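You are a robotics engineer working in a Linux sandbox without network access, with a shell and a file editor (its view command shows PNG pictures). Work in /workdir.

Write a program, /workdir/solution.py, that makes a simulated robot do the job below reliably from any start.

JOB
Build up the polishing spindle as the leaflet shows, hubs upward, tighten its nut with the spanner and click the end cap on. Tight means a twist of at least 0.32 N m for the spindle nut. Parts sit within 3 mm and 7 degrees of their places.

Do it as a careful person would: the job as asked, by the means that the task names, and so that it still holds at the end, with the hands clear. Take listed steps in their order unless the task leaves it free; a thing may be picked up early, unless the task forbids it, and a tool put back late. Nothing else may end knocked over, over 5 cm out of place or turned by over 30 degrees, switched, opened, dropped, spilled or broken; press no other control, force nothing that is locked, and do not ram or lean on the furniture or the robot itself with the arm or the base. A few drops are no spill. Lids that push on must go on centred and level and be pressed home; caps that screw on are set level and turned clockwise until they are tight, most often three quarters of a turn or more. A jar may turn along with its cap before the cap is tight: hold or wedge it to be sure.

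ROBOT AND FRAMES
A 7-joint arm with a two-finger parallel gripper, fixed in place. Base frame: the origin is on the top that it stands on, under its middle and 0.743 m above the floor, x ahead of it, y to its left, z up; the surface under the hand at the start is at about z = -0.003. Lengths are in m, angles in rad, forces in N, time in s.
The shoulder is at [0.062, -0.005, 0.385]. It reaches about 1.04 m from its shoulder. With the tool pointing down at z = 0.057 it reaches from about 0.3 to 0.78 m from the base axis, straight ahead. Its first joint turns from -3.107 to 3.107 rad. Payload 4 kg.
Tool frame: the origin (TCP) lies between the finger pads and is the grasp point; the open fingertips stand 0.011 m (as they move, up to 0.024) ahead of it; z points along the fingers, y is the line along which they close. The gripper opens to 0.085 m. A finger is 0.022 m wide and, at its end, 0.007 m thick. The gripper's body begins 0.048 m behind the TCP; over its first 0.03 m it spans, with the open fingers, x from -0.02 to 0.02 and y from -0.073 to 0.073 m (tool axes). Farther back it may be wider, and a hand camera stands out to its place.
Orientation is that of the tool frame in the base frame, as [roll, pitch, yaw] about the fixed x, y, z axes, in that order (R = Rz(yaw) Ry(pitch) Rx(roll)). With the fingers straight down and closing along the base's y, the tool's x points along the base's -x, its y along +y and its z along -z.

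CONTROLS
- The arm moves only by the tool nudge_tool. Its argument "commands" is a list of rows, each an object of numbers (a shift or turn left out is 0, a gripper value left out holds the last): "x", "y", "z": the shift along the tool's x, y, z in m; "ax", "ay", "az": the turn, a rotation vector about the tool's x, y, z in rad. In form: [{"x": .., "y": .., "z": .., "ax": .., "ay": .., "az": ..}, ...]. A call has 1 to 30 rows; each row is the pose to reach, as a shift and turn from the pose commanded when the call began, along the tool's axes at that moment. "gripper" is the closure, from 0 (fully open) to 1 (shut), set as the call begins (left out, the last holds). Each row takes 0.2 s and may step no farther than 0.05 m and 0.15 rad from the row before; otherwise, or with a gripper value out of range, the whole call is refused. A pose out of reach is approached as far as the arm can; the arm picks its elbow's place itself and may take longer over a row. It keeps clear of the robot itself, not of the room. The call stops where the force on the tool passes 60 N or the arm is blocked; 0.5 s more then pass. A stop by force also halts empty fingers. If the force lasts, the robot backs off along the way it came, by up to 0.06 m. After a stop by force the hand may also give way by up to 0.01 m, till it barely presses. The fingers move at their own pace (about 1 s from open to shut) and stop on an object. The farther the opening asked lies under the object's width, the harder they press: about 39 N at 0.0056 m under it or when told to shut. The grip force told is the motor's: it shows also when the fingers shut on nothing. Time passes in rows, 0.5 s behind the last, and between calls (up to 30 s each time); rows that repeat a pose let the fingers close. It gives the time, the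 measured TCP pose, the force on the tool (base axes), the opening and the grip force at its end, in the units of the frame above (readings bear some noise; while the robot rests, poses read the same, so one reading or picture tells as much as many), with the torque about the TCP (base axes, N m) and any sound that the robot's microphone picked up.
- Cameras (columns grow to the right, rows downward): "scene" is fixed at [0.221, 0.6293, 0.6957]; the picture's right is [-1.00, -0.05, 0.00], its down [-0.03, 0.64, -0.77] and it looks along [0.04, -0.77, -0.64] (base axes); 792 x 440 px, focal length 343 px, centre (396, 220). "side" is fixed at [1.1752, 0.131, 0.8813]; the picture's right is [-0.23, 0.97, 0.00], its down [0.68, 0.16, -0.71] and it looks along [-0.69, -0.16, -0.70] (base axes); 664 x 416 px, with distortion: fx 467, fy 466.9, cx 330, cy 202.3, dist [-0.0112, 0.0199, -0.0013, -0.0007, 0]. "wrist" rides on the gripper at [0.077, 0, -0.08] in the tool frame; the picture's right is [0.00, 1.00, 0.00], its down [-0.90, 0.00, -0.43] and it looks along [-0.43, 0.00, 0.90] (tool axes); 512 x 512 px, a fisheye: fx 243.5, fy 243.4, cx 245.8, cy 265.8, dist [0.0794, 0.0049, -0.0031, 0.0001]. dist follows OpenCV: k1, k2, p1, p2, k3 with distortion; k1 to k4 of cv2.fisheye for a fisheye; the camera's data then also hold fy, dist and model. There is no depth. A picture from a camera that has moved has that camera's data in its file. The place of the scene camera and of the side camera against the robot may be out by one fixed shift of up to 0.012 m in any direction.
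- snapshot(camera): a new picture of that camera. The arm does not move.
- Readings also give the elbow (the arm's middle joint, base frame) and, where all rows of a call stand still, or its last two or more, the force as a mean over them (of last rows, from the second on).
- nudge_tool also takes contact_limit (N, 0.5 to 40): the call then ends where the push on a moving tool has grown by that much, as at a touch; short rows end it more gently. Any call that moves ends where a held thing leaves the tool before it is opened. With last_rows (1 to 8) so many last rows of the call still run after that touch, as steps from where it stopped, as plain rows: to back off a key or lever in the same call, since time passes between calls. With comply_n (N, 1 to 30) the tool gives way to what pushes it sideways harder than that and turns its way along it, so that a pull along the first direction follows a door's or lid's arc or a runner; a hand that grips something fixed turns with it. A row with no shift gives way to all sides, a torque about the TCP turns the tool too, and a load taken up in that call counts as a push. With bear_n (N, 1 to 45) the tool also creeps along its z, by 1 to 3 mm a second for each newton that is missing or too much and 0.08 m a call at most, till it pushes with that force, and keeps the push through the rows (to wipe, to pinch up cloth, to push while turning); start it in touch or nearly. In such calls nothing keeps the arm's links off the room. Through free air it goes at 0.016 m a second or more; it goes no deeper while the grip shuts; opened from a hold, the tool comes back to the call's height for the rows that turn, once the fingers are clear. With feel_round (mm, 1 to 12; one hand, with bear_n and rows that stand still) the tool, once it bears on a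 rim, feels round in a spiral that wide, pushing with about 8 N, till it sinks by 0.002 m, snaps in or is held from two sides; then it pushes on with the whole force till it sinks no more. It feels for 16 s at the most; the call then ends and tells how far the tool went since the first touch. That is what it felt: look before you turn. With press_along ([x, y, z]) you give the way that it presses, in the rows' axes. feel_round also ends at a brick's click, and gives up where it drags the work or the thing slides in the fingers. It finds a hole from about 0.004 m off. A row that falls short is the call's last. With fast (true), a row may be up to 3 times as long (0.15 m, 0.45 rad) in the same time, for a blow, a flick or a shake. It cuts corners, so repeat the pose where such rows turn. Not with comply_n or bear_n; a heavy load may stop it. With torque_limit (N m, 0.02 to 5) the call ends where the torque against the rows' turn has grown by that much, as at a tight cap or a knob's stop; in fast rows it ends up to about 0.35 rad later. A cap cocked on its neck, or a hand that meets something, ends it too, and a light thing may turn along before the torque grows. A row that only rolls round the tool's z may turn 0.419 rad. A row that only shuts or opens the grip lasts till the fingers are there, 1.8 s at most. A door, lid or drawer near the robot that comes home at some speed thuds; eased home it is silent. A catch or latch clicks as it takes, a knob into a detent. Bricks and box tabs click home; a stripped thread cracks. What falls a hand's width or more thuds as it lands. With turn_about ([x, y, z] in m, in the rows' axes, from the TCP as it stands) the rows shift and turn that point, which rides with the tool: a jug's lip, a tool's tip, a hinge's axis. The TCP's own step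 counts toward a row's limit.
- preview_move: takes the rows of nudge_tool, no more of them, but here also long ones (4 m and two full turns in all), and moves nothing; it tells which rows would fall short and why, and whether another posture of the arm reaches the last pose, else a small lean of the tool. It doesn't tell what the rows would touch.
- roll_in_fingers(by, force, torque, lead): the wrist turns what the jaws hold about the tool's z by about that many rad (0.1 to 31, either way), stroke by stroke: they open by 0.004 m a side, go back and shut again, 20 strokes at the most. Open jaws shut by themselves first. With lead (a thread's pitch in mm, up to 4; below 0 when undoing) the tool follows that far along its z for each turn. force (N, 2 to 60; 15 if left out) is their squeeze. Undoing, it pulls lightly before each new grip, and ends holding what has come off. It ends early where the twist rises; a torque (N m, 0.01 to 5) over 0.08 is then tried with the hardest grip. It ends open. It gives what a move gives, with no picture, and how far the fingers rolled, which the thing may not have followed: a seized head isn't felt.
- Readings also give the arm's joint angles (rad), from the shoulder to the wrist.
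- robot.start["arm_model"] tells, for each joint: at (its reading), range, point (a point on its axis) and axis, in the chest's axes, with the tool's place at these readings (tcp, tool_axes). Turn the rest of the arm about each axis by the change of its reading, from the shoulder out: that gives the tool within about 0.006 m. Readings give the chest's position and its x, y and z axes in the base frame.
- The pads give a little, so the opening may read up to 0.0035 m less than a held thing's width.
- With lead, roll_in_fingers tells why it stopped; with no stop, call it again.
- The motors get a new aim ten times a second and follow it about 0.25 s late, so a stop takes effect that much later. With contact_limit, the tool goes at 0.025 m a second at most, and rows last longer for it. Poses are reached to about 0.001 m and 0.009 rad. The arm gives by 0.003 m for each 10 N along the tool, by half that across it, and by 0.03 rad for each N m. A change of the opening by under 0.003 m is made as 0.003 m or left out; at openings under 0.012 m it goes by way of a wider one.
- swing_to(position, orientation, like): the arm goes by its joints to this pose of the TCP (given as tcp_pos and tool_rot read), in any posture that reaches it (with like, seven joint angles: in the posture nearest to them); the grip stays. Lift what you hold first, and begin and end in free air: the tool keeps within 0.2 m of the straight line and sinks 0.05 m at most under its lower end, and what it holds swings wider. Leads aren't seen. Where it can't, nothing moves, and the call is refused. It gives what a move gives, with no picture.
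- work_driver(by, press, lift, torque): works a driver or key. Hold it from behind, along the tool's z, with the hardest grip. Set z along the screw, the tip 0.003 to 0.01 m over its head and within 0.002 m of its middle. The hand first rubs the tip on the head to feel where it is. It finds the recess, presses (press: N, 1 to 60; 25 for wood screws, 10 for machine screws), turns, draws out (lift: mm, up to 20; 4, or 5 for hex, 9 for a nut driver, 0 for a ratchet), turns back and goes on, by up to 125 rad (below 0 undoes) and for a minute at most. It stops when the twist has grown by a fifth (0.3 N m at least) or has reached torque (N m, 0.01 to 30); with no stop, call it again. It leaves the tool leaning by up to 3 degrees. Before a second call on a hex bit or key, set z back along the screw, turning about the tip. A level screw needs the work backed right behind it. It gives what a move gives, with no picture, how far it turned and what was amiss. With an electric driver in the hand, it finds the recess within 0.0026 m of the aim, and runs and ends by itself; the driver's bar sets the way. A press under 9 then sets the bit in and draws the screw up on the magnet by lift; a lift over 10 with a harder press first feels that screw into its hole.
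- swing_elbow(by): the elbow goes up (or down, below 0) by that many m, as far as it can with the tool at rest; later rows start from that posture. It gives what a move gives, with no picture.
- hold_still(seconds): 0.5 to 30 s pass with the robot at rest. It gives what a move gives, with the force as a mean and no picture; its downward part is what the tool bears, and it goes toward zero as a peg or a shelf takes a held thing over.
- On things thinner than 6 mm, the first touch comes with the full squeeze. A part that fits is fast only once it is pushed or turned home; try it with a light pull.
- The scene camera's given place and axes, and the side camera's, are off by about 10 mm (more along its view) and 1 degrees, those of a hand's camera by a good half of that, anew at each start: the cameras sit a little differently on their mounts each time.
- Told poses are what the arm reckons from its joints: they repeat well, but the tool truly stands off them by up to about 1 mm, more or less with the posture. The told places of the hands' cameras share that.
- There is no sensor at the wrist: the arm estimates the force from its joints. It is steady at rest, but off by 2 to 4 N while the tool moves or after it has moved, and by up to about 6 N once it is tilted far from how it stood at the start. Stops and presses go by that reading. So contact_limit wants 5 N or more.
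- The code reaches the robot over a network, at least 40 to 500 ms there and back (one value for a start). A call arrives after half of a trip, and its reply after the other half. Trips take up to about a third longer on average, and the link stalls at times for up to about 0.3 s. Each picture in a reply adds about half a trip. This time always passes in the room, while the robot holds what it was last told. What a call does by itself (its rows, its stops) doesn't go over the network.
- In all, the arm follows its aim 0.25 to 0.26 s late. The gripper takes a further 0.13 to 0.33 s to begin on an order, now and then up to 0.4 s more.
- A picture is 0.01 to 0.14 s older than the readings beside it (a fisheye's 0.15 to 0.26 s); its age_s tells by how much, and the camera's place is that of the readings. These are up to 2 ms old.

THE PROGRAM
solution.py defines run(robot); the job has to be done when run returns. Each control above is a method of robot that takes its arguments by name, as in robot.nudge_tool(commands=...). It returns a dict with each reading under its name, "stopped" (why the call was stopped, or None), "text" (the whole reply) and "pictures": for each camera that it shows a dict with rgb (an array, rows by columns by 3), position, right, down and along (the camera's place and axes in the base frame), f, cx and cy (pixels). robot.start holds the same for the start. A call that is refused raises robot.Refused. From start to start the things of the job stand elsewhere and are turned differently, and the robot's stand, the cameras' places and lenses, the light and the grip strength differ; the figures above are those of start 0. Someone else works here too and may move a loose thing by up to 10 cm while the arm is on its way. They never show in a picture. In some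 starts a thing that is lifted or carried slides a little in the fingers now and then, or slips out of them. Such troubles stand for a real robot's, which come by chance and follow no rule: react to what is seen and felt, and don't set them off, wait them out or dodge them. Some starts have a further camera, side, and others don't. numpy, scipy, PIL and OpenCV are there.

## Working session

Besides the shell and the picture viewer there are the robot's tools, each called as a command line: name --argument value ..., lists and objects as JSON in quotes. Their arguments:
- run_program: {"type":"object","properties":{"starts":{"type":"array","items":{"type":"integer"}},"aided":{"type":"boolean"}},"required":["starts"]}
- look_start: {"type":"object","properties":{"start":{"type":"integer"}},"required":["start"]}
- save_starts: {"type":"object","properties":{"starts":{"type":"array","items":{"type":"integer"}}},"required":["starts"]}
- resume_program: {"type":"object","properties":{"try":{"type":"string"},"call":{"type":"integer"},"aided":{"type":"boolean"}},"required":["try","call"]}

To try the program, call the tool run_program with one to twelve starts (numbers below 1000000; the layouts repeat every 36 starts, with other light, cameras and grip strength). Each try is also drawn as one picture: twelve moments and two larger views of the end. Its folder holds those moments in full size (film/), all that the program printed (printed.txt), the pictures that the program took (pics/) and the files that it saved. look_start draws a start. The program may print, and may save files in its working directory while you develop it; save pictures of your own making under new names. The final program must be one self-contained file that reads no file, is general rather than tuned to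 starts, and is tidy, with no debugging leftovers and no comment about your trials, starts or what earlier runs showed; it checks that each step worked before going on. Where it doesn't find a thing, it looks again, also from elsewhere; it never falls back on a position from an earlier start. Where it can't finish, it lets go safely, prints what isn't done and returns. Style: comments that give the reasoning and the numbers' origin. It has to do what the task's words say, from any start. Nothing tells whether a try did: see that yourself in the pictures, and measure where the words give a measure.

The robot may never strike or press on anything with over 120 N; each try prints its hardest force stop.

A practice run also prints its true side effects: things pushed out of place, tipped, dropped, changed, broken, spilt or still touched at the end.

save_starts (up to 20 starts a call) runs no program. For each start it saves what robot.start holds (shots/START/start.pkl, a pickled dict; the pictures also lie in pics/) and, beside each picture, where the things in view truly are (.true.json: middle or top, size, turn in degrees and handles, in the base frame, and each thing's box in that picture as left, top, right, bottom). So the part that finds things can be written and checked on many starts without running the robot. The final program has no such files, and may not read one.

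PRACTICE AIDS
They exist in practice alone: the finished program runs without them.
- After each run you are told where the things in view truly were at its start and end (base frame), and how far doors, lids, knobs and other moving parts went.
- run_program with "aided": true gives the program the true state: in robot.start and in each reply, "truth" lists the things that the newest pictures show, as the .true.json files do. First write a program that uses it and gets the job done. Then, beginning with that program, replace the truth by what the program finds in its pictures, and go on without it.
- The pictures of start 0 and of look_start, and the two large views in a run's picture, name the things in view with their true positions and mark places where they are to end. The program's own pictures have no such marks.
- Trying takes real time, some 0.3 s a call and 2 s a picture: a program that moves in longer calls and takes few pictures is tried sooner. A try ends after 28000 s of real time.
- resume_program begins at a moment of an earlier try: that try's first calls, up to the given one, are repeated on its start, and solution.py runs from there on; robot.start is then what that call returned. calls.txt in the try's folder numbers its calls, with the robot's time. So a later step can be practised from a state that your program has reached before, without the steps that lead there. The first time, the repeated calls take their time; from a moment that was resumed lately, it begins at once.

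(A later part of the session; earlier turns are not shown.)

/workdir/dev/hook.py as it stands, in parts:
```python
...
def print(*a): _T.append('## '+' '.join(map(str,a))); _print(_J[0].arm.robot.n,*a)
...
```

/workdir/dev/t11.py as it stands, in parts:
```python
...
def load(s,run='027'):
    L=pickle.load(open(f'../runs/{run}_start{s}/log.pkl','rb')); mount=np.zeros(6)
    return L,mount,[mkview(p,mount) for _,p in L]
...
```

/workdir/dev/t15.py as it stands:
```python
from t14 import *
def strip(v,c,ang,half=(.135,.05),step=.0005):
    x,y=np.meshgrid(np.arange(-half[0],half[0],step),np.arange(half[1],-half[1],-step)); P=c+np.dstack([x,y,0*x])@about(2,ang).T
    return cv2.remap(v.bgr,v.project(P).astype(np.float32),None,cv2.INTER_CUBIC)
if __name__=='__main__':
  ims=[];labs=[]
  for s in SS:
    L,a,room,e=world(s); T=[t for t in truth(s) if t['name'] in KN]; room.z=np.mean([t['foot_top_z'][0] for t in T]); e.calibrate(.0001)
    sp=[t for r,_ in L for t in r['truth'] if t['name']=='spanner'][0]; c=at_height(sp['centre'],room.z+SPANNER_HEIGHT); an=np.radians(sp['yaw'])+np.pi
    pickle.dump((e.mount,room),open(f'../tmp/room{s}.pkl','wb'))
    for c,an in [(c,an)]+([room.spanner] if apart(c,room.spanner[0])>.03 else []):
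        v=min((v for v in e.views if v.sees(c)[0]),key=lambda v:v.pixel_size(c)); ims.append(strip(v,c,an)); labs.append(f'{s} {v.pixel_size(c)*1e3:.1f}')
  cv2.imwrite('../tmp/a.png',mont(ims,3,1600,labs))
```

```bash
cd /workdir; cat src/20_view* src/25_find*
```

```text
# ---------------------------------------------------------------- pictures

def pixels(image, uv):
    """The image's values at (column, row) places of any shape."""
    flat = np.asarray(uv, np.float32).reshape(len(uv), -1, 2)
    values = cv2.remap(image, flat, None, cv2.INTER_LINEAR)
    return values.reshape(uv.shape[:-1] + image.shape[2:])


def vote(edge):
    """An edge's strength on a scale from 0 to 1, so that a few glints do not outweigh the rest."""
    return edge / (edge + 0.12)


class View:
    """A picture of the wrist camera.

    mount is the correction to the camera's told place (a shift and a rotation vector in its own
    axes). All views share the one array, so each calibration improves the older ones too.
    tint holds log brightness, log red/green and log green/blue, each less that of the bench's
    wood nearby, which takes out exposure, colour cast and uneven light."""

    def __init__(self, picture, mount):
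        self.mount = mount
        self.told_place = np.array(picture["position"])
        self.told_axes = np.column_stack([picture[k] for k in ("right", "down", "along")])
        self.focal = np.array([picture["f"], picture["fy"]])
        self.centre = np.array([picture["cx"], picture["cy"]])
        self.dist = np.array(picture["dist"], float)
        rgb = cv2.GaussianBlur(np.asarray(picture["rgb"], np.float32), (0, 0), 0.7)
        v, u = np.indices(rgb.shape[:2]) - self.centre[::-1, None, None]
        self.lit = (np.hypot(u, v) < 1.14 * self.focal[0]).astype(np.float32)
        # The open hand fills the picture from just below its middle, but for a gap.
        self.clear = self.lit * ((v < 25) | ((np.abs(u) < 55) & (v < 125)))

        log = np.log(rgb + 4)
        tint = np.dstack([log.mean(2), log[..., 0] - log[..., 1], log[..., 1] - log[..., 2]])
        smooth = cv2.GaussianBlur(tint, (0, 0), 1.2)
        # The finger links are a neutral grey; the wood is redder than they by this much.
        links = (v > 150) & (v < 215) & (np.abs(np.abs(u) - 135) < 30)
        hue = np.median(smooth[links], 0)[1:] + [0.145, 0.24]
        for width in (1.5, 1.0, 1.0):
            wood = (length((smooth[..., 1:] - hue) / [0.06, 0.09]) < width) & (self.lit > 0)
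            if wood.sum() > 500:
                hue = np.median(smooth[wood], 0)[1:]
        usual = np.r_[np.median(tint[wood if wood.any() else links, 0]), hue].astype(np.float32)
        self.wood = wood.astype(np.float32)
        weight = cv2.blur(self.wood, (91, 91))[..., None] + 0.02
        local = usual + cv2.blur((tint - usual) * self.wood[..., None], (91, 91)) / weight
        self.tint = tint - local
        even = rgb / np.exp(usual[0])
        self.slope_u = cv2.Scharr(even, -1, 1, 0, scale=1 / 32)
        self.slope_v = cv2.Scharr(even, -1, 0, 1, scale=1 / 32)

    @property
    def place(self):
        return self.told_place + self.told_axes @ self.mount[:3]

    @property
    def axes(self):
        return self.told_axes @ turn(self.mount[3:])

    def project(self, points):
        local = (points - self.place) @ self.axes
        off = length(local[..., :2]) + 1e-9
        angle = np.minimum(np.arctan2(off, local[..., 2]), 1.6)
        bent = angle * np.polyval(np.r_[self.dist[::-1], 1], angle ** 2)
        return self.centre + self.focal * local[..., :2] * (bent / off)[..., None]

    def ray(self, uv):
        flat = (np.asarray(uv, float) - self.centre) / self.focal
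        angle = bent = length(flat) + 1e-9
        for _ in range(12):
            angle = bent / np.polyval(np.r_[self.dist[::-1], 1], angle ** 2)
        local = np.concatenate([flat * (np.sin(angle) / bent)[..., None], np.cos(angle)[..., None]], -1)
        return local @ self.axes.T

    def on_level(self, uv, z):
        """Where the pixels' rays meet the level plane at height z."""
        ray = self.ray(uv)
        return self.place + ray * (z - self.place[2]) / np.minimum(ray[..., 2:], -1e-3)

    def pixel_size(self, points):
        """How much of a level surface at these points one pixel covers, at worst."""
        way = self.place - points
        return length(way) ** 2 / np.maximum(way[..., 2], 1e-3) / self.focal[0]

    def sees(self, points):
        return pixels(self.clear, self.project(np.atleast_2d(points))) > 0.5

    def likeness(self, tint, spread=None):
        """1 where a pixel has this tint, falling to 0 well before that of the wood."""
        if spread is None:
            spread = np.r_[0.35, 0.045 + 0.15 * (np.hypot(*tint[1:]) + np.abs(tint[1:]))]
        off = (self.tint - np.float32(tint)) / np.float32(spread)
        return np.exp(-0.5 * (off ** 2).sum(2)) * self.lit

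    def edge(self, uv, normal):
        """How strongly the colour changes across the normals."""
        return length(pixels(self.slope_u, uv) * normal[..., :1] + pixels(self.slope_v, uv) * normal[..., 1:])

    def trace(self, centre, outline):
        """Pixels and normals of an outline: points about centre, and their tangents."""
        points, tangents = outline
        uv = self.project(centre + points)
        along = self.project(centre + points + 1e-4 * tangents) - uv
        return uv, along[:, ::-1] * [1, -1] / length(along)[:, None]

    def match(self, centre, outline, reach):
        """Lay an outline on the picture's edges.

        It is tried at every shift within reach (m), then fitted to a fraction of a pixel.
        Gives centre's pixel, the size against the expected one, and the share that lies on edges."""
        middle, (uv, normal) = self.project(centre), self.trace(centre, outline)
        n = int(np.ceil(reach * self.focal[0] / length(centre - self.place)))
        shifts = np.mgrid[-n:n + 1, -n:n + 1].reshape(2, -1).T
        shift = shifts[vote(self.edge(uv + shifts[:, None], normal)).mean(1).argmax()]

        # On a small outline the search stays short, or it would jump to the next edge.
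        span = np.clip(0.17 * length(uv - middle).max(), 1, 2)
        steps = np.linspace(-span, span, 17)
        rows = np.arange(len(uv))
        effect = np.column_stack([normal, ((uv - middle) * normal).sum(1)])
        fit = np.r_[shift, 0.0]
        for _ in range(2):
            now = uv + fit[:2] + fit[2] * (uv - middle)
            profile = self.edge(now[:, None] + steps[:, None] * normal[:, None], normal[:, None])
            peak = profile.argmax(1)
            crest = np.maximum(profile - 0.75 * profile[rows, peak, None], 0) + 1e-9
            crest *= np.abs(steps - steps[peak, None]) <= 1
            found = (crest * steps).sum(1) / crest.sum(1)
            sure = np.minimum(profile[rows, peak] / 0.1, 1) ** 2 * (np.abs(steps[peak]) < span)
            change = np.zeros(3)
            for scatter in (1.5, 0.8, 0.5, 0.5):
                weight = sure / (1 + ((found - effect @ change) / scatter) ** 2)
                change = np.linalg.solve(effect.T * weight @ effect + np.diag([0.05, 0.05, 20]),
                                         effect.T * weight @ found)
            fit += change
        return Match(middle + fit[:2], 1 + fit[2], weight.mean())


Match = namedtuple("Match", "pixel size share")


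def circle(radius, count=48, z=0.0):
    angles = np.arange(count) * 2 * np.pi / count
    return radius * level(angles) + z * UP, level(angles + np.pi / 2)


def hexagon(half_width, angle):
    """A nut's flats; angle is the bearing that one of them faces."""
    faces = np.repeat(angle + np.arange(6) * np.pi / 3, 6)
    along = np.tile(np.linspace(-0.42, 0.42, 6), 6)[:, None]
    tangents = level(faces + np.pi / 2)
    return half_width * (level(faces) + along * tangents), tangents


def joined(*outlines):
    return tuple(np.vstack(side) for side in zip(*outlines))


def grid(centre, half, step, z):
    """A level square of points; rows run along y and columns along x."""
    ticks = np.arange(-int(half / step), int(half / step) + 1) * step
    x, y = np.meshgrid(centre[0] + ticks, centre[1] + ticks)
    return np.dstack([x, y, np.full_like(x, z)])


def ring_mean(image, inner, outer, step):
    """Mean of a top view over a ring about each of its points."""
    r = length(grid((0, 0), outer + step, step, 0))
    kernel = np.clip((outer - r) / step + 0.5, 0, 1) * np.clip((r - inner) / step + 0.5, 0, 1)
    return cv2.filter2D(image, -1, kernel / kernel.sum())


# ---------------------------------------------------------------- finding things in pictures

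def outline_of(kind, angle, toward):
    """A part's edges about the middle of its top, for a camera that lies in direction toward."""
    if kind is NUT:
        return joined(hexagon(kind.radius, angle), circle(0.006, 18))
    if kind is CAP:
        # Its dome has no edge: what shows is the near half of its foot and the far shoulder.
        points, tangents = circle(0.0107)
        return points - np.outer(np.where(points @ toward > 0, kind.height, 0.0045), UP), tangents
    return joined(circle(kind.radius), circle(BORE, 24))


def match_part(view, kind, top, reach):
    """The best match of a part whose top is expected at top, and the part's angle."""
    def attempt(angle):
        return view.match(top, outline_of(kind, angle, view.place - top), reach), angle

    if kind is not NUT:
        return attempt(0.0)
    return max(map(attempt, np.radians(np.arange(0, 60, 10))), key=lambda found: found[0].share)


def quality(match):
    """Near 1 for an outline that is there at the right size."""
    return match.share * np.exp(-0.5 * ((match.size - 1) / 0.12) ** 2)


def match_seated_nut(view, top):
    """The best match of the nut on the spindle, seen aslant, and the bearing of one of its flats."""
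    toward = view.place - top

    def outline(angle):
        points, tangents = joined(hexagon(NUT.radius, angle), circle(0.006, 18))
        shown = points @ toward > -0.75 * length(points) * length(toward[:2])      # the tip hides the rest
        foot, along = hexagon(NUT.radius, angle)
        near = np.cross(along, UP) @ toward > 0.15 * length(toward)
        return joined((points[shown], tangents[shown]), (foot[near] - NUT.height * UP, along[near]))

    angles = np.radians(np.arange(0, 60, 2))
    matches = [view.match(top, outline(angle), 0.002) for angle in angles]
    shares = np.array([match.share for match in matches])
    return max(matches, key=quality), np.angle(np.sum((shares - shares.min()) ** 4 * np.exp(6j * angles))) / 6


def peaks(score, least, spacing, most):
    """Rows and columns of the highest local maxima."""
    top = (score >= cv2.dilate(score, np.ones((spacing | 1, spacing | 1)))) & (score > least)
    return np.argwhere(top)[np.argsort(-score[top])[:most]]


def find_parts(view, z):
    """Loose parts on a bench at height z: the right colour, wood round it, the right outline."""
    height = view.place[2] - z
    step = max(height / 200, 0.001)
    uv = view.project(grid(view.place, 1.2 * height + 0.04, step, z + 0.014))
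    wood, clear = pixels(view.wood, uv), pixels(view.clear, uv)
    found = []
    for kind in KINDS:
        like = pixels(view.likeness(kind.tint), uv)
        score = (ring_mean(like, -step if kind is CAP else BORE + 0.0005, kind.radius, step)
                 - ring_mean(like, kind.radius + 0.005, kind.radius + 0.010, step))
        if kind is NUT:
            score -= 0.4 * ring_mean(like, -step, 0.003, step)
        score *= np.minimum(ring_mean(wood, kind.rim + 0.005, kind.rim + 0.012, step) / 0.5, 1) * (clear > 0.5)
        for row, column in peaks(score, 0.25, int(2 * kind.rim / step), 8):
            top = view.on_level(uv[row, column], z + kind.height)
            match, angle = match_part(view, kind, top, 0.008)
            fit = quality(match)
            if fit > 0.36:
                place = at_height(view.on_level(match.pixel, top[2]), z)
                found.append(Part(kind, place, angle, fit * score[row, column] ** 0.5, view.pixel_size(top)))
    return best_of_each_place(found)


def best_of_each_place(parts):
    kept = []
    for part in sorted(parts, key=lambda part: -part.score):
        if all(apart(part.place, other.place) > max(part.kind.rim, other.kind.rim) for other in kept):
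            kept.append(part)
    return kept


def plan_view(views, image_of, cells):
    """What the views show at the cells, the sharper ones counting for more; 0 where none sees."""
    total, weights = 0, 0.012 ** -2
    for view in views:
        uv = view.project(cells)
        weight = pixels(view.clear, uv) / view.pixel_size(cells) ** 2
        total, weights = total + weight * pixels(image_of(view), uv), weights + weight
    return np.float32(total / weights)


def box_mean(image, along, across, angle, step):
    """Mean of a top view over a turned rectangle, given by its spans, about each point."""
    cells = grid((0, 0), np.hypot(np.abs(along).max(), np.abs(across).max()) + step, step, 0) @ about(2, angle)
    kernel = 1.0
    for axis, (low, high) in enumerate((along, across)):
        kernel = kernel * np.clip(np.minimum(cells[..., axis] - low, high - cells[..., axis]) / step + 0.5, 0, 1)
    return cv2.filter2D(image, -1, kernel / kernel.sum())


def find_bench(views, z):
    """The four sides (outward normal, offset) of the rectangle round the wood and the stand."""
    cells = grid((0.3, 0), 1.3, 0.01, z)
    labels, count = ndimage.label(ndimage.binary_opening(plan_view(views, lambda v: v.wood, cells) > 0.45, iterations=2))
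    if not count:
        return []
    wood = cells[labels == np.bincount(labels.ravel())[1:].argmax() + 1]
    # Turned the right way, the rectangle has the most wood close along its sides.
    out = wood @ level(np.radians(np.arange(360))).T
    angle = np.radians(((out > out.max(0) - 0.025).sum(0) ** 2).reshape(4, 90).sum(0).argmax())
    points = np.vstack([wood, circle(0.1)[0] + [0.04, 0, 0]])
    return [(normal, (points @ normal).max()) for normal in level(angle + np.arange(4) * np.pi / 2)]


def find_board(views, spots):
    """The leaflet: white all over, with no white round it. spots are places for its lower edge."""
    def on_board(across, up):
        return np.column_stack([up * BOARD_TOP * BOARD_LEAN, across * BOARD_HALF, up * BOARD_TOP])

    ticks = np.linspace(-0.92, 0.92, 5)
    inside = on_board(np.tile(ticks, 3), np.repeat([0.06, 0.5, 0.94], 5))
    outside = np.vstack([on_board(np.repeat([-1.1, 1.1], 3), np.tile([0.1, 0.5, 0.9], 2)),
                         on_board(ticks, np.full(5, 1.08)), on_board(ticks, np.zeros(5)) - [0.02, 0, 0]])
    points, signs = np.vstack([inside, outside]), np.repeat([1.0, -0.7], [len(inside), len(outside)])
    # Closing wipes the print out. Paper is about 2.5 times as bright as the wood.
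    papers = [(np.clip(cv2.morphologyEx(view.tint[..., 0], cv2.MORPH_CLOSE, np.ones((7, 7))) * 3 - 1.1, 0, 1) - 0.3)
              * view.clear for view in views]

    def best(edges, backs):
        scores = [sum(pixels(paper, view.project(edges[:, None] + points @ about(2, back).T)) @ signs
                      for view, paper in zip(views, papers)) for back in backs]
        row, column = np.unravel_index(np.argmax(scores), (len(backs), len(edges)))
        return edges[column], backs[row], np.max(scores)

    edge, back, score = best(spots, np.radians(np.arange(0, 360, 12)))
    for step in (0.012, 0.004):
        edge, back, score = best(grid(edge, 4.1 * step, step, edge[2]).reshape(-1, 3), back + 4 * step * np.arange(-4, 5))
    return (edge, back) if score > 7 else None


def find_plate(views, cells, step):
    """Middle and angle of the spindle's green plate."""
    green = plan_view(views, lambda v: v.likeness(PLATE_TINT, (0.3, 0.06, 0.08)), cells + PLATE_TOP * UP)
    wood = plan_view(views, lambda v: v.wood, cells)
    score = ring_mean(green, 0.03, 0.052, step) * ring_mean(wood, 0.08, 0.1, step)
    if score.max() < 0.15:
        return None
    middle = cells[np.unravel_index(score.argmax(), score.shape)]
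    offsets = cells - middle
    corners = green * (np.abs(length(offsets) - 0.066) < 0.01)
    return middle, np.angle(-np.sum(corners * np.exp(4j * bearing(offsets)))) / 4


def find_spanner(view, z):
    """The spanner in a picture, or None. Its steel mirrors any colour, so this goes by edges:
    a ring from which two long edges run off, with wood on both sides."""
    height = view.place[2] - z
    step = max(height / 250, 0.001)
    uv = view.project(grid(view.place, 1.3 * height + 0.04, step, z + SPANNER_HEIGHT))
    edges = pixels(vote(np.hypot(length(view.slope_u), length(view.slope_v))), uv)
    rings = ((ring_mean(edges, 0.009, 0.015, step) - ring_mean(edges, 0.02, 0.027, step))
             * np.minimum(ring_mean(pixels(view.wood, uv), 0.02, 0.03, step) / 0.5, 1) * pixels(view.clear, uv))
    found = [spanner_at(view, view.on_level(uv[row, column], z + SPANNER_HEIGHT + RING_TOP))
             for row, column in peaks(rings, 0.05, int(0.03 / step), 15)]
    return max((spanner for spanner in found if spanner.score > 0.24), key=lambda spanner: spanner.score, default=None)


def spanner_at(view, top):
    """The spanner that fits best with the top of its ring near a point."""
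    wall = max(RING_WALL, 2.8 * length(top - view.place) / view.focal[0])     # blur makes it 2.8 pixels at least
    match = view.match(top, joined(circle(RING_RADIUS + wall / 2), circle(RING_RADIUS - wall / 2)), 0.005)
    ring = view.on_level(match.pixel, top[2]) - RING_TOP * UP

    ways, x = np.radians(np.arange(0, 360, 0.25)), np.linspace(-0.04, 0.075, 20)
    along, across = level(ways)[:, None], level(ways + np.pi / 2)[:, None]
    spine, sides = ring + (x - RING)[:, None] * along, []
    for out in (across, -across):
        points = spine + np.interp(x, *HANDLE)[:, None] * out
        uv = view.project(points)
        tangent = view.project(points + 1e-4 * along) - uv
        edge = view.edge(uv, tangent[..., ::-1] * [1, -1] / length(tangent)[..., None])
        wood = pixels(view.wood, view.project(points + 0.012 * out))
        sides.append(vote(edge).mean(1) * np.minimum(wood.mean(1) / 0.6, 1))
    handle = ndimage.gaussian_filter1d(np.sqrt(sides[0] * sides[1]), 1.5, mode="wrap")
    way = ways[handle.argmax()]
    return Spanner(ring - RING * level(way), way, quality(match) * (handle.max() - np.median(handle)))


def handle_outline(way):
    """The edges of the middle of the spanner's handle."""
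    points = [(x, side * np.interp(x, *HANDLE), 0) for x in np.linspace(-0.035, 0.035, 16) for side in (1, -1)]
    return points @ about(2, way).T, np.tile(level(way), (len(points), 1))


def head_outline():
    """The upper edges of the spanner's open end, about the nut's place, with x out of the slot."""
    corners = [[-0.0035, 0, 0] + 0.02 * level(np.radians(np.linspace(40, 130, 15))),
               np.linspace([-0.005, SLOT_HALF, 0], [0.011, SLOT_HALF, 0], 9),
               np.linspace([-0.011, 0.002, 0], [-0.0075, 0.008, 0], 5)]
    points = np.vstack([(line[1:] + line[:-1]) / 2 for line in corners]) + JAW_HALF * UP
    tangents = np.vstack([np.diff(line, axis=0) for line in corners])
    return joined((points, tangents), (points * [1, -1, 1], tangents * [1, -1, 1]))
```

```bash
cd /workdir; cat src/40_room* src/50_eyes*
```

```text
# ---------------------------------------------------------------- room to move

def solid(centre, half, top, angle=0.0, rounding=0.0, bottom=-1.0):
    """An upright box, or with half = (0, 0) and a rounding, a cylinder."""
    return (centre[0], centre[1], half[0], half[1], angle, rounding, bottom, top)


# The robot's own stand: plate, pedestal, pole and the column up to the shoulder.
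STAND = [solid((0.02, 0.039), (0.105, 0.176), 0.113, bottom=0.07),
         solid((0.04, 0), (0, 0), 0.08, rounding=0.088),
         solid((-0.05, 0.17), (0, 0), 2.0, rounding=0.04)]
COLUMN = solid((0.06, 0), (0, 0), 0.44, rounding=0.06)


def gaps(balls, solids):
    """Least distance between each set of balls (sets, balls, 4) and the solids."""
    least = np.full(len(balls), 1.0)
    x, y, z, radius = np.float32(balls).transpose(2, 0, 1)
    for cx, cy, half_x, half_y, angle, rounding, bottom, top in np.float32(solids):
        c, s = np.cos(angle), np.sin(angle)
        u = np.abs((x - cx) * c + (y - cy) * s) - half_x
        v = np.abs((y - cy) * c - (x - cx) * s) - half_y
        beside = np.hypot(np.maximum(u, 0), np.maximum(v, 0)) - rounding
        over = np.maximum(z - top, bottom - z)
        least = np.minimum(least, (np.hypot(np.maximum(beside, 0), np.maximum(over, 0)) - radius).min(1))
    return least


def placed(balls, p, R):
    """Balls given in tool axes, at each of the tool's poses."""
    centres = p[:, None] + balls[:, :3] @ R.transpose(0, 2, 1)
    return np.dstack([centres, np.broadcast_to(balls[:, 3], centres.shape[:2])])


def in_sight(spot, cameras, solids, margin=0.0):
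    """From which of these places a spot is seen, with a margin (rad) round the line of sight."""
    points = np.linspace(spot, cameras, 60, axis=1)
    return gaps(np.dstack([points, margin * length(points - spot)]), solids) > 0


class Room:
    """What stands where, and ways for the arm between these things."""

    def __init__(self, kin):
        self.kin = kin
        self.z = -0.005            # the bench lies within a centimetre under the base's origin
        self.parts = []
        self.spindle = None        # foot of its axis
        self.plate_angle = 0.0
        self.stack = []            # kinds that are on it
        self.spanner = None
        self.board = None          # middle of the leaflet's lower edge and bearing of its back
        self.walls = []            # (outward normal, offset)
        self.edges = []            # the same for the bench's four sides
        self.random = np.random.default_rng(0)
        self.setbacks = 0          # in the present step; the more there are, the more the plans vary

    @property
    def stack_top(self):
        return self.spindle[2] + SEAT + sum(kind.height for kind in self.stack)

    def solids(self, but=None, shaft=True, parts=True):
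        def disc(place, radius, top):
            return solid(place, (0, 0), top, rounding=radius)

        found = list(STAND)
        if self.spindle is None or self.board is None:       # the tall things may be anywhere
            found.append(solid((0, 0), (2, 2), self.z + BOARD_TOP))
        for part in self.parts:
            if parts and part is not but:
                found.append(disc(part.place, part.kind.rim, part.place[2] + part.kind.rim_height))
                if part.kind in WHEELS:
                    found.append(disc(part.place, part.kind.radius, part.place[2] + part.kind.height))
        if self.spindle is not None:
            found.append(solid(self.spindle, (PLATE_HALF - 0.008,) * 2, self.z + BOLT_TOP, self.plate_angle, 0.008))
            if shaft:
                found.append(disc(self.spindle, 0.03, self.z + SEAT))
                found.append(disc(self.spindle, 0.006, self.z + TIP))
                tops = self.z + SEAT + np.cumsum([kind.height for kind in self.stack])
                found += [disc(self.spindle, rim, top) for rim, top in
                          {kind.rim: top for kind, top in zip(self.stack, tops)}.items()]
        if self.spanner is not None and self.spanner is not but:
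            found.append(solid(self.spanner.middle, (0.11, 0.005), self.z + 0.02, self.spanner.way, 0.016))
            found.append(solid(self.spanner.middle, (0.051, 0.03), self.z + 0.012, self.spanner.way))
        if self.board is not None:
            edge, back = self.board
            for top in np.linspace(0.045, BOARD_TOP, 6):     # steps that cover the slope
                front = (top - 0.045) * BOARD_LEAN - 0.01
                found.append(solid(edge + level(back) * (front + 0.2) / 2,
                                   ((0.2 - front) / 2, BOARD_HALF + 0.015), self.z + top + 0.005, back))
        return found

    def hand_gap(self, p, R, balls, solids):
        return gaps(placed(balls, p, R), solids + [COLUMN])

    def arm_gap(self, q, solids):
        """Room round the arm's links. The joints are the forearm's thick places; the upper arm
        can only meet the stand's pole, whose solid is as wide as its foot."""
        points = self.kin.forward(q)[2]
        centres = np.hstack([np.linspace(points[:, 1], points[:, 3], 15, axis=1)[:, 5:11],
                             np.linspace(points[:, 3], points[:, 5], 9, axis=1)])
        radii = np.array([0.02] * 6 + [0.072, 0.068, 0.065, 0.056, 0.048, 0.046, 0.047, 0.053, 0.058])
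        least = gaps(np.dstack([centres, np.broadcast_to(radii, centres.shape[:2])]), solids + [COLUMN])
        for normal, offset in self.walls + [(-UP, -self.z)]:
            least = np.minimum(least, (offset - centres @ normal - radii).min(1))
        return least

    def gap(self, q, balls, solids):
        """Room round the whole arm, with balls for the hand and what it holds."""
        p, R, _, _ = self.kin.forward(q)
        hand = placed(balls, p, R)
        least = np.minimum(self.arm_gap(q, solids), gaps(hand, solids + [COLUMN]))
        for normal, offset in self.walls + [(-UP, -self.z)]:
            least = np.minimum(least, (offset - hand[..., :3] @ normal - hand[..., 3]).min(1))
        return least

    def inside_bench(self, points):
        """How far points lie inside the bench's outline."""
        return np.min([offset - points @ normal for normal, offset in self.edges] or
                      [np.ones(points.shape[:-1])], 0)

    def bench_cells(self, step):
        """A grid over the bench."""
        corners = np.array([normal * offset + self.edges[n - 1][0] * self.edges[n - 1][1]
                            for n, (normal, offset) in enumerate(self.edges)])
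        x, y = np.meshgrid(*(np.arange(low, high, step) for low, high in zip(corners.min(0)[:2], corners.max(0))))
        return np.dstack([x, y, np.full_like(x, self.z)])

    @property
    def bench_middle(self):
        return at_height(sum(normal * offset for normal, offset in self.edges) / 2, self.z)

    def route(self, start, goal, balls, loaded=False):
        """Postures that lead from start to goal with room to spare, by up to two on the way."""
        kin, solids = self.kin, self.solids()
        ends = np.array([start, goal])
        end_places, end_gaps = kin.forward(ends)[0], self.gap(ends, balls, solids)

        def free(a, b, over_bench):
            rough = kin.forward(np.linspace(a, b, 8))[0]
            count = int(max(length(np.diff(rough, axis=0)).sum() / 0.015, np.abs(a - b).max() / 0.1)) + 3
            q = np.linspace(a, b, count)
            places = kin.forward(q)[0]
            if over_bench and self.inside_bench(places).min() < min(0.03, *self.inside_bench(end_places)) - 0.01:
                return False
            # 25 mm all round, except near an end that has less itself.
            wanted = np.minimum(0.025, (end_gaps - 0.004 - 0.15 * np.abs(end_gaps)
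                                        + 0.08 * length(places[:, None] - end_places)).min(1))
            return all((self.gap(q[part], balls, solids) > wanted[part]).all()
                       for part in (slice(2, None, 4), slice(None)))

        shares, heights = np.meshgrid([0, 0.3, 0.7, 1], [0.16, 0.31, 0.38, 0.48])
        seeds = start + shares.reshape(-1, 1) * (goal - start)
        p, R, _, _ = kin.forward(seeds)
        p[:, 2] = heights.ravel()
        wrist = p - kin.hand * R[:, :, 2] - kin.shoulder
        spare = np.sqrt(np.maximum((0.98 * (kin.upper + kin.fore)) ** 2 - wrist[:, 2] ** 2, 0.01))
        p -= level(bearing(wrist)) * np.maximum(length(wrist[:, :2]) - spare, 0)[:, None]
        raised = kin.follow(seeds, p, R)[0]
        for attempt, scatter in enumerate((0, 0.15, 0.3, 0, 0.2, 0.4, 0.6)):
            stops = np.clip(raised + self.random.normal(0, 1, raised.shape) * scatter,
                            kin.range[:, 0] + 0.1, kin.range[:, 1] - 0.1)
            nodes = np.vstack([ends, stops[self.gap(stops, balls, solids) > 0.025]])
            places = kin.forward(nodes)[0]
            cost = np.abs(nodes[:, None] - nodes).max(2) + 3 * length(places[:, None] - places) + 0.5
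            middle = range(2, len(nodes))
            ways = [(0, 1)] + [(0, a, 1) for a in middle] + [(0, a, b, 1) for a in middle for b in middle if a != b]
            known = {}
            for legs in sorted((list(zip(way, way[1:])) for way in ways), key=lambda legs: sum(cost[l] for l in legs)):
                if not all(known.get(leg, True) for leg in legs):
                    continue
                for a, b in legs:
                    if (a, b) not in known:
                        # What is carried stays over the bench where that can be done.
                        known[a, b] = free(nodes[a], nodes[b], loaded and attempt < 3)
                    if not known[a, b]:
                        break
                else:
                    return [nodes[b] for _, b in legs]
        return None

    def plans(self, joints, poses, balls, solids, cost=0.0):
        """Ways to go straight through a series of poses, the best first.

        poses is a list of (places, axes), each a stack with one entry for every choice."""
        index = np.tile(np.arange(len(poses[0][0])), 6)
        q, good = map(np.concatenate, zip(*(self.kin.postures(*poses[0], wrist, swivel)
                                            for wrist in (1, -1) for swivel in (0, 0.6, -0.6))))
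        index, chain = index[good], q[good][:, None]
        for p, R in poses[1:]:
            if len(index):
                q, good = self.kin.follow(chain[:, -1], p[index], R[index])
                good &= np.abs(q - chain[:, -1]).max(1) < 1.0
                index, chain = index[good], np.concatenate([chain, q[:, None]], 1)[good]
        if not len(index):
            return []
        hand = np.min([self.hand_gap(p, R, balls, solids) for p, R in poses], 0)[index]
        arm = np.min([self.arm_gap(q, solids) for q in chain.transpose(1, 0, 2)], 0)
        margin = np.minimum(chain - self.kin.range[:, 0], self.kin.range[:, 1] - chain)
        # Room counts most, then joints away from their ends and from a stretched arm or wrist.
        total = (300 * np.maximum(0.012 - hand, 0) + 100 * np.maximum(0.03 - arm, 0)
                 + 4 * np.maximum(0.4 - margin, 0).sum(2).max(1)
                 + 3 * np.maximum(0.4 - np.abs(chain[..., [3, 5]]), 0).sum(2).max(1)
                 + 2 * np.abs(chain[:, 0, 2]) + 0.3 * np.abs(chain[:, 0] - joints).max(1)
                 + (cost + np.zeros(len(poses[0][0])))[index])
        gap = np.minimum(hand, arm - 0.008)
        order = np.argsort(total + 0.6 * self.setbacks * self.random.random(len(total)))
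        return [Plan(index[n], chain[n, 0], gap[n], total[n]) for n in order if gap[n] > 0.001]

    def in_the_open(self, view, part):
        """Whether a part can lie at this place and be seen there, with nothing tall before it."""
        top = part.place + part.kind.height * UP
        return self.inside_bench(top) > -0.02 and in_sight(top, view.place[None], self.solids(parts=False))[0]

    def free_spots(self, near, but=None):
        """Bare places within easy reach; the roomy ones near a point come first."""
        cells = self.bench_cells(0.025).reshape(-1, 3)
        cells = cells[(np.abs(apart(cells, self.kin.shoulder) - 0.48) < 0.17) & (self.inside_bench(cells) > 0.08)]
        room = gaps(np.column_stack([cells, np.zeros(len(cells))])[:, None], self.solids(but))
        return cells[np.argsort(apart(cells, near) - 8 * np.minimum(room, 0.1))]


# index tells which of the choices it is, posture is where it begins, gap the least room on it.
Plan = namedtuple("Plan", "index posture gap cost")


def travel(arm, room, plans, load=None):
    """Go to the beginning of the first plan that can be got to; load is what the hand holds."""
    balls = hand_balls(arm.opening) if load is None else np.vstack([hand_balls(arm.opening), load])
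    for plan in plans[:5]:
        way = room.route(arm.joints, plan.posture, balls, load is not None)
        if way:
            for q in way:
                arm.swing(q)
            return plan
    raise Trouble("there is no clear way for the arm")


# ---------------------------------------------------------------- looking round

class Eyes:
    """Looks with the wrist camera and keeps the room's picture of things up to date."""

    def __init__(self, arm, room):
        self.arm, self.room = arm, room
        self.mount = np.zeros(6)
        self.views = [View(arm.robot.start["pictures"]["wrist"], self.mount)]     # of the survey
        self.camera = (self.views[0].told_place - arm.place) @ arm.axes

    def picture(self):
        self.arm.rest()     # a picture is up to 0.26 s old
        return View(self.arm.robot.snapshot(camera="wrist")["pictures"]["wrist"], self.mount)

    def look(self, spot, distance, heading, lean=0.2):
        """A picture of a spot, from as near to this distance, heading and lean as there is room for."""
        arm, room = self.arm, self.room
        if arm.opening < 0.08:
            arm.jaws(OPEN)
        turns, leans, scales = (a.ravel() for a in np.meshgrid(
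            np.radians(np.arange(-180, 180, 20)), [0.2, 0.45, 0.7, 0.9], [0.8, 1, 1.3, 1.7]))
        R = hand_axes(heading + turns, leans)
        # The spot shows between the picture's middle and its upper rim, clear of the fingers.
        sight = about(1, -0.2) @ UP
        p = spot - R @ self.camera - (distance * scales)[:, None] * (R @ sight)
        hidden = ~in_sight(spot, p + R @ self.camera, STAND, 0.35)
        cost = np.abs(turns) + 2 * np.abs(leans - lean) + 3 * np.abs(scales - 1) + 3 * hidden
        plans = room.plans(arm.joints, [(p, R)], hand_balls(OPEN) + [0, 0, 0, 0.02], room.solids(), cost)
        travel(arm, room, [plan for plan in plans if p[plan.index, 2] > room.z + 0.05])
        return self.picture()

    # -------- the survey at the beginning

    def survey(self):
        """Look the bench over from high up, then the spindle's plate from close by."""
        arm, room = self.arm, self.room

        def add(*wish):
            try:
                self.views.append(self.look(*wish))
            except Trouble as trouble:
                print(f"One view is left out: {trouble}.")

        heading = bearing(arm.axes[:, 0])
        room.edges = find_bench(self.views, room.z)
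        for change in (0, -np.sign(arm.joints[6]) * np.pi / 2):
            add(room.bench_middle if room.edges else np.array([0.45, 0, room.z]), 0.55, heading + change)
            room.edges = find_bench(self.views, room.z)
        for change in (0, 1.5, 3.0):
            self.find_furniture()
            along, offset = max(room.edges, key=lambda edge: edge[1] - edge[0] @ room.bench_middle)
            half = along * (offset - along @ room.bench_middle)
            for share in (-0.6, -0.2, 0.2, 0.6):
                add(room.bench_middle + share * half, 0.42, bearing(share * half) + change)
            if self.find_furniture():
                break
        else:
            raise Trouble("the spindle or the leaflet is not to be seen")
        self.calibrate()
        room.spanner = max(filter(None, (find_spanner(view, room.z) for view in self.views)),
                           key=lambda spanner: spanner.score, default=None)
        heading = bearing(arm.axes[:, 0])
        for n in range(4):
            add(room.spindle, 0.24, heading + n * np.pi / 2, 0.8)
        self.calibrate()

    def find_furniture(self):
        room = self.room
        room.edges = find_bench(self.views, room.z)
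        if not room.edges:
            raise Trouble("the bench is not to be seen")
        spots = room.bench_cells(0.03)
        room.board = find_board(self.views, spots[room.inside_bench(spots) > 0.05])
        room.spindle, room.plate_angle = find_plate(self.views, room.bench_cells(0.003), 0.003) or (None, 0.0)
        if room.board is not None:
            # The wall is behind the long side on which the leaflet stands, and the bench has an
            # upstand there. Beyond its ends there may be a pillar.
            halves = [offset - normal @ room.bench_middle for normal, offset in room.edges]
            back = int(halves[1] < halves[0])
            if (room.board[0] + 0.1 * level(room.board[1]) - room.bench_middle) @ room.edges[back][0] < 0:
                back += 2
            room.walls = [(room.edges[side % 4][0], room.edges[side % 4][1] + beyond)
                          for side, beyond in ((back, -0.04), (back + 1, 0.08), (back + 3, 0.08))]
        return room.board is not None and room.spindle is not None

    def calibrate(self, z_doubt=0.01):
        """Find the camera's mount and the bench's height for which all views put each round part
        at one place. Then take stock of everything anew."""
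        room, views = self.room, self.views
        seen = [(n, KINDS.index(part.kind), view.project(part.place + part.kind.height * UP), part.kind.height, part.grain)
                for n, view in enumerate(views) for part in find_parts(view, room.z)
                if part.kind not in (NUT, CAP) and part.score > SURE and part.grain < 0.004]
        if len(seen) < 12:
            raise Trouble("too few parts are to be seen")
        numbers, kinds, uv, heights, grains = map(np.array, zip(*seen))

        def places(x):
            self.mount[:] = x[:6]
            return np.vstack([view.on_level(uv[numbers == n], x[6] + heights[numbers == n, None])[:, :2]
                              for n, view in enumerate(views)])

        def misfit(x, i, j):
            at = places(x)
            doubt = np.hypot(0.001, 0.3 * np.hypot(grains[i], grains[j]))     # the arm's and the pixels'
            return np.r_[((at[i] - at[j]) / doubt[:, None]).ravel(), x[:6] / 0.01, (x[6] - room.z) / z_doubt]

        x = np.r_[self.mount, room.z]
        for gate in (0.045, 0.015, 0.006):      # like parts lie over 0.05 m apart
            at = places(x)
            pairs = np.nonzero((numbers[:, None] < numbers) & (kinds[:, None] == kinds) & (length(at[:, None] - at) < gate))
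            x = least_squares(misfit, x, args=pairs, x_scale=0.001, loss="soft_l1").x
        self.mount[:], room.z = x[:6], x[6]

        self.find_furniture()
        self.find_axis()
        room.parts = []
        for view in views:
            self.note(view)

    def find_axis(self):
        """The spindle stands in the middle of its plate's four bolts."""
        room = self.room
        if room.spindle is None:
            raise Trouble("the spindle is not to be seen")
        for reach in (0.009, 0.004):
            offsets = BOLT_CIRCLE * level(room.plate_angle + np.pi / 4 + np.arange(4) * np.pi / 2)
            seen = []
            for view in self.views:
                for offset in offsets:
                    bolt = room.spindle + offset + BOLT_TOP * UP
                    if view.sees(bolt)[0] and view.pixel_size(bolt) < 0.002:
                        match = view.match(bolt, circle(BOLT_RADIUS, 24), reach)
                        if quality(match) > 0.55:
                            seen.append((offset, view.on_level(match.pixel, bolt[2]) - bolt, view.pixel_size(bolt)))
            if len(seen) >= 4:
                offset, error, grain = map(np.array, zip(*seen))
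                x = least_squares(lambda x: ((error - x[2] * np.cross(UP, offset))[:, :2] - x[:2]).ravel()
                                  / np.repeat(0.7 * grain, 2), np.zeros(3), loss="soft_l1").x
                room.spindle, room.plate_angle = room.spindle + at_height(x, 0), room.plate_angle + x[2]

    # -------- keeping up with what moves

    def note(self, view):
        """Enter the parts that a picture shows, and strike those where it shows bare wood."""
        room = self.room

        def gone(part):
            points = part.place + circle(0.75 * part.kind.rim, 12, part.kind.rim_height)[0]
            return (view.pixel_size(part.place) < 0.25 * part.kind.radius and view.sees(points).all()
                    and pixels(view.wood, view.project(points)).mean() > 0.8)

        room.parts = [part for part in room.parts if not gone(part)]
        for new in find_parts(view, room.z):
            olds = [old for old in room.parts if apart(old.place, new.place) < max(old.kind.rim, new.kind.rim)]
            # The newer sighting counts unless it is clearly the poorer.
            if (new.score > 0.3 and all(new.score / new.grain > 0.8 * old.score / old.grain for old in olds)
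                    and room.in_the_open(view, new)):
                room.parts = [part for part in room.parts if part not in olds] + [new]

    def sweep(self, first_spots):
        """Pictures of these spots, and then of the whole bench, twice over."""
        room = self.room
        cells = room.bench_cells(0.2).reshape(-1, 3)
        spots = list(first_spots)
        for shift in (0.0, 0.1):
            moved = cells + [shift, shift, 0]
            spots += sorted(moved[room.inside_bench(moved) > 0.02], key=lambda cell: apart(cell, self.arm.place))
        for spot in spots:
            try:
                view = self.look(at_height(spot, room.z), 0.3, bearing(spot) + room.random.uniform(-1.5, 1.5))
            except Trouble:
                continue
            self.note(view)
            yield view

    def find_spanner(self):
        """Look closely where the spanner is thought to be, and then everywhere."""
        room = self.room
        for view in self.sweep([] if room.spanner is None else [room.spanner.middle] * 2):
            spanner = find_spanner(view, room.z)
            if spanner and room.inside_bench(spanner.middle) > 0:
                room.spanner = spanner
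                return
        raise Trouble("the spanner is not to be seen")

    def top_of_stack(self, view, kind):
        """How far above its seat a part of this kind is on the spindle; None if it isn't."""
        seat = at_height(self.room.spindle, self.room.stack_top + kind.height)
        # Light differs with the height, so only the hue is held to closely.
        like = view.likeness(kind.tint, np.r_[0.8, 0.1 + 0.3 * np.abs(kind.tint[1:])])
        best = (0.3, None)
        for z in np.arange(seat[2], self.room.z + TIP + kind.height, 0.006):
            top = at_height(seat, z)
            if view.sees(top)[0]:
                match, _ = match_part(view, kind, top, 0.003)
                face = view.project(top + circle((kind.radius + BORE) / 2)[0])
                score = quality(match) * np.median(pixels(like, face)) ** 0.5
                if score > best[0]:
                    ray = view.ray(match.pixel)
                    best = (score, view.place[2] + ray[2] * apart(view.place, seat) / length(ray[:2]) - seat[2])
        return best[1]
```

```bash
cd /workdir; cat sm.py tr.py pm.py dev/ed.py dev/rl.py; python sm.py 35
```

```text
# sm.py run : short summary of each try from logs
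import sys,glob,pickle,re,numpy as np
for k in sys.argv[1:]:
  for d in sorted(glob.glob(f'/workdir/runs/{int(k):03d}_start*'),key=lambda d:int(d.split('start')[1])):
    T=open(d+'/trace.txt').read(); D=pickle.load(open(d+'/log.pkl','rb'))
    sp=[t for l in D['log'] if l[1]=='snapshot' for t in l[3].get('truth',[]) if t['name']=='spanner']
    s=''
    if sp:
        c=np.array(sp[0]['centre']); rel=(sp[0]['yaw']-np.degrees(np.arctan2(c[1],c[0]-.06))+180)%360-180
        s=f"sp r{np.hypot(c[0]-.06,c[1]):.2f} rel{rel:.0f} end d{np.linalg.norm(c-sp[-1]['centre'])*1e3:.0f} a{(sp[-1]['yaw']-sp[0]['yaw']+180)%360-180:.0f}"
    print(d.split('/')[-1],s,'nut',re.findall(r'# face_nut (\S+ \S+)',T),'reach',T.count('out of reach'),'other',T.count('OTHER'),'heard',re.findall(r'heard: (\w+)',T),'maxF',max(round(float(np.linalg.norm(l[3].get('wrist_force',[0])))) for l in D['log']))
# tr.py run_start from to [name]
import sys,pickle,re
run,s=sys.argv[1].split('_'); d=f'/workdir/runs/{int(run):03d}_start{s}'; a,b=int(sys.argv[2]),int(sys.argv[3]); name=sys.argv[4] if len(sys.argv)>4 else None
L={l[0]:l for l in pickle.load(open(d+'/log.pkl','rb'))['log']}; n=0; tw=[]
for line in open(d+'/trace.txt'):
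    if line[0].isdigit(): n=int(line.split()[0])
    if a<=n<=b:
        line=line.rstrip().replace('np.float64','').replace('stopped in row','stop').replace(': the force on the tool chan','')
        if line.startswith('# twist'): tw.append(re.findall(r'-?[\d.]+',line)[0]); continue
        if 'stroke [' in line and tw: continue
        if tw: print('twists',*tw); tw=[]
        if 'PIC' in line and name: line+=' '+str([[t[k] for k in('centre','foot_top_z','tilt','yaw')] for t in L[n][3].get('truth',[]) if name in t['name']])
        print(re.sub(r'(\w+/)+(\w+/\w+)',r'\2',line)[:230])
import sys,cv2,glob,pickle
from mont import mont
def paths(r):
    run,s=r.split('_'); d,=glob.glob(f'/workdir/runs/{int(run):03d}_start{s}'); L=pickle.load(open(d+'/log.pkl','rb'))['log']
    F=sorted(glob.glob(d+'/pics/*_wrist.png'),key=lambda f:int(f.split('/')[-1].split('_')[0])); N=[l[0] for l in L if l[1]=='snapshot']
    return dict(zip([0]+N,F[:1]+F[len(F)-len(N):]))
if __name__=='__main__':
  cols,width=int(sys.argv[1]),int(sys.argv[2]); ims=[];labs=[]
  for a in sys.argv[3:]:
    r,ns=a.split(':'); P=paths(r)
    for n in ns.split(','):
        ims.append(cv2.imread(P[int(n)])[:440]); labs.append(f"{r.split('_')[1]}:{n}")
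  cv2.imwrite('/workdir/tmp/a.png',mont(ims,cols,width,labs))
def sub(f,a,b):
    import glob
    f,=glob.glob('/workdir/src/%s*'%f); s=open(f).read(); assert s.count(a)==1,(f,a,s.count(a)); open(f,'w').write(s.replace(a,b))
from t15 import *
from pm import paths
class Run:
    def __init__(s,r):
        run,n=r.split('_'); s.dir=f'/workdir/runs/{int(run):03d}_start{n}'; s.P=paths(r); D=pickle.load(open(s.dir+'/log.pkl','rb')); s.L={l[0]:l for l in D['log']}; s.S=D['states']; s.start=D['start']; s.mount=s.S[-1]['mount']; s.z=s.S[-1]['z']; s.name=r
    def view(s,n): return mkview(pic(s.P[n]),s.mount)
    def truth(s,n,name): return [t for t in s.L[n][3].get('truth',[]) if name in t['name']]
    def pics(s,tag): return [n for n,l in s.L.items() if l[1]=='snapshot' and tag in '/'.join(l[2])]
    def room(s,k):
        st=s.S[k]; r=Room(Kinematics(s.start))
        for a in ('z','spindle','plate_angle','board','walls','edges'): setattr(r,a,st[a])
        r.parts=[Part(KN[p[0]],*p[1:]) for p in st['parts']]; r.stack=[KN[k] for k in st['stack']]; r.spanner=st['spanner'] and Spanner(*st['spanner'][:2],*[1]*(len(Spanner._fields)-2)); return r
def runs(k): return [Run(f"{k}_{d.split('start')[1]}") for d in sorted(glob.glob(f'/workdir/runs/{k:03d}_start*'),key=lambda d:int(d.split('start')[1]))]
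035_start12 sp r0.29 rel171 end d1 a0 nut ['4.6 6.0', '3.4 3.0'] reach 0 other 0 heard ['snap'] maxF 19
035_start13 sp r0.20 rel-150 end d359 a150 nut ['11.3 14.0'] reach 0 other 0 heard ['snap'] maxF 17
035_start15 sp r0.27 rel176 end d476 a168 nut ['33.2 33.0'] reach 0 other 0 heard ['snap'] maxF 15
035_start16 sp r0.20 rel155 end d483 a33 nut ['0.4 3.0'] reach 0 other 0 heard ['snap'] maxF 28
035_start18 sp r0.35 rel178 end d1 a1 nut ['42.4 43.0'] reach 0 other 0 heard ['snap'] maxF 19
035_start19 sp r0.15 rel-45 end d0 a0 nut [] reach 0 other 0 heard [] maxF 8
035_start20 sp r0.32 rel164 end d2 a0 nut ['32.7 33.0', '28.4 28.0', '45.4 49.0', '6.8 7.0'] reach 0 other 0 heard ['snap'] maxF 23
035_start21 sp r0.29 rel-141 end d1 a1 nut ['36.1 42.0'] reach 0 other 0 heard ['snap'] maxF 24
035_start22 sp r0.48 rel-179 end d0 a0 nut [] reach 0 other 0 heard [] maxF 4
035_start23 sp r0.20 rel170 end d10 a0 nut ['9.8 13.0'] reach 0 other 0 heard ['thud', 'snap'] maxF 23
035_start24 sp r0.29 rel180 end d0 a0 nut ['52.5 52.0'] reach 0 other 0 heard ['snap'] maxF 20
035_start25 sp r0.33 rel158 end d515 a-159 nut ['0.2 3.0'] reach 0 other 0 heard ['snap'] maxF 30
```

```bash
cd /workdir; python - <<'E'
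import pickle,glob
for d in sorted(glob.glob('runs/035_*')+glob.glob('runs/030_*')):
    L=pickle.load(open(d+'/log.pkl','rb'))
    z=L['states'][-1]['z']
    out=[]
    for i,l in enumerate(L['log']):
        if l[1]=='roll_in_fingers':
            if not out: out.append('z0 %.1f'%((L['log'][i-1][3]['tcp_pos'][2]-z)*1e3))
            out.append((l[3].get('fingers rolled'),round((l[3]['tcp_pos'][2]-z)*1e3,1),(l[3]['stopped'] or '')[:50]))
    print(d[5:],out)
l=[l for l in pickle.load(open('runs/035_start20/log.pkl','rb'))['log'] if l[1]=='roll_in_fingers'][-1]
print(l[3]['text']); print(l[3].keys())
E
```

```text
030_start0 ['z0 260.3', (15.01, np.float64(256.6), ''), (15.708, np.float64(253.0), ''), (6.493, np.float64(251.1), 'the twist at the wrist rose to the torque asked fo')]
030_start10 ['z0 260.1', (17.104, np.float64(255.5), ''), (12.566, np.float64(252.7), ''), (7.4, np.float64(250.5), 'the twist at the wrist rose to the torque asked fo')]
030_start11 ['z0 258.5', (15.882, np.float64(255.9), ''), (15.708, np.float64(252.9), ''), (5.603, np.float64(251.7), 'the twist at the wrist rose to the torque asked fo')]
030_start14 ['z0 258.8', (14.835, np.float64(254.3), ''), (15.708, np.float64(249.8), ''), (6.493, np.float64(248.2), 'the twist at the wrist rose to the torque asked fo')]
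030_start17 ['z0 259.4', (16.232, np.float64(255.5), ''), (15.708, np.float64(252.2), ''), (5.166, np.float64(251.2), 'the twist at the wrist rose to the torque asked fo')]
030_start2 ['z0 260.0', (15.01, np.float64(255.9), ''), (15.708, np.float64(251.4), ''), (6.528, np.float64(250.7), 'the twist at the wrist rose to the torque asked fo')]
030_start4 ['z0 259.2', (14.486, np.float64(255.1), ''), (15.708, np.float64(250.8), ''), (6.946, np.float64(248.3), 'the twist at the wrist rose to the torque asked fo')]
030_start5 ['z0 260.0', (17.977, np.float64(255.1), ''), (12.741, np.float64(251.7), ''), (6.51, np.float64(250.2), 'the twist at the wrist rose to the torque asked fo')]
030_start6 ['z0 259.1', (15.882, np.float64(256.5), ''), (15.708, np.float64(253.4), ''), (5.603, np.float64(252.9), 'the twist at the wrist rose to the torque asked fo')]
030_start7 ['z0 259.4', (15.359, np.float64(255.1), ''), (15.708, np.float64(252.0), ''), (5.603, np.float64(250.2), 'the twist at the wrist rose to the torque asked fo')]
030_start8 ['z0 259.3', (15.882, np.float64(255.4), ''), (15.708, np.float64(250.9), ''), (5.603, np.float64(250.1), 'the twist at the wrist rose to the torque asked fo')]
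030_start9 []
035_start12 ['z0 259.1', (17.802, np.float64(252.4), ''), (12.566, np.float64(247.5), ''), (6.528, np.float64(247.4), 'the twist at the wrist rose to the torque asked fo')]
035_start13 ['z0 258.9', (14.661, np.float64(255.0), ''), (15.708, np.float64(250.7), ''), (6.51, np.float64(248.2), 'the twist at the wrist rose to the torque asked fo')]
035_start15 ['z0 258.6', (15.01, np.float64(255.3), ''), (15.708, np.float64(252.1), ''), (6.51, np.float64(250.8), 'the twist at the wrist rose to the torque asked fo')]
035_start16 ['z0 259.8', (15.533, np.float64(255.1), ''), (15.708, np.float64(249.8), ''), (5.603, np.float64(248.5), 'the twist at the wrist rose to the torque asked fo')]
035_start18 ['z0 259.0', (14.312, np.float64(255.9), ''), (15.708, np.float64(252.2), ''), (6.946, np.float64(250.9), 'the twist at the wrist rose to the torque asked fo')]
035_start19 ['z0 258.6', (17.279, np.float64(254.7), ''), (12.566, np.float64(251.7), ''), (7.4, np.float64(249.3), 'the twist at the wrist rose to the torque asked fo')]
035_start20 ['z0 259.5', (14.661, np.float64(254.5), ''), (12.566, np.float64(249.9), ''), (7.313, np.float64(247.9), 'the twist at the wrist rose to the torque asked fo')]
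035_start21 ['z0 259.1', (17.453, np.float64(254.2), ''), (15.708, np.float64(250.4), ''), (3.822, np.float64(249.1), 'the twist at the wrist rose to the torque asked fo')]
035_start22 []
035_start23 ['z0 259.4', (14.661, np.float64(255.0), ''), (15.708, np.float64(250.8), ''), (6.51, np.float64(248.8), 'the twist at the wrist rose to the torque asked fo')]
035_start24 ['z0 260.1', (16.406, np.float64(256.3), ''), (12.566, np.float64(253.3), ''), (7.854, np.float64(251.3), 'the twist at the wrist rose to the torque asked fo')]
035_start25 ['z0 259.6', (16.581, np.float64(254.8), ''), (15.708, np.float64(250.5), ''), (4.712, np.float64(248.5), 'the twist at the wrist rose to the torque asked fo')]
t: 777.0
tcp_pos: [0.4469, 0.0264, 0.2476]
tool_rot: [-3.135, -0.009, -2.044]
wrist_force: [0.4, 1.4, 1.4]
mean force: [0.4, 1.28, 1.52]
ft_torque: [-0.07, 0.09, 0.16]
opening: 0.0293
grip_force: 0.0
joint angles: [0.675, 0.48, 0.836, 1.963, -0.443, 0.89, -1.655]
elbow: [0.2199, 0.1178, 0.756]
chest position: [0.0001, -0.0001, 0.3849]
chest axes: [[1.0, 0.0, 0.0], [0.0, 1.0, 0.0], [0.0, 0.0, 1.0]]
fingers rolled: 7.313
strokes: 5
stopped: the twist at the wrist rose to the torque asked for
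dict_keys(['stopped', 'text', 't', 'tcp_pos', 'tool_rot', 'wrist_force', 'mean force', 'ft_torque', 'opening', 'grip_force', 'joint angles', 'elbow', 'chest position', 'chest axes', 'fingers rolled', 'strokes', 'truth'])
```

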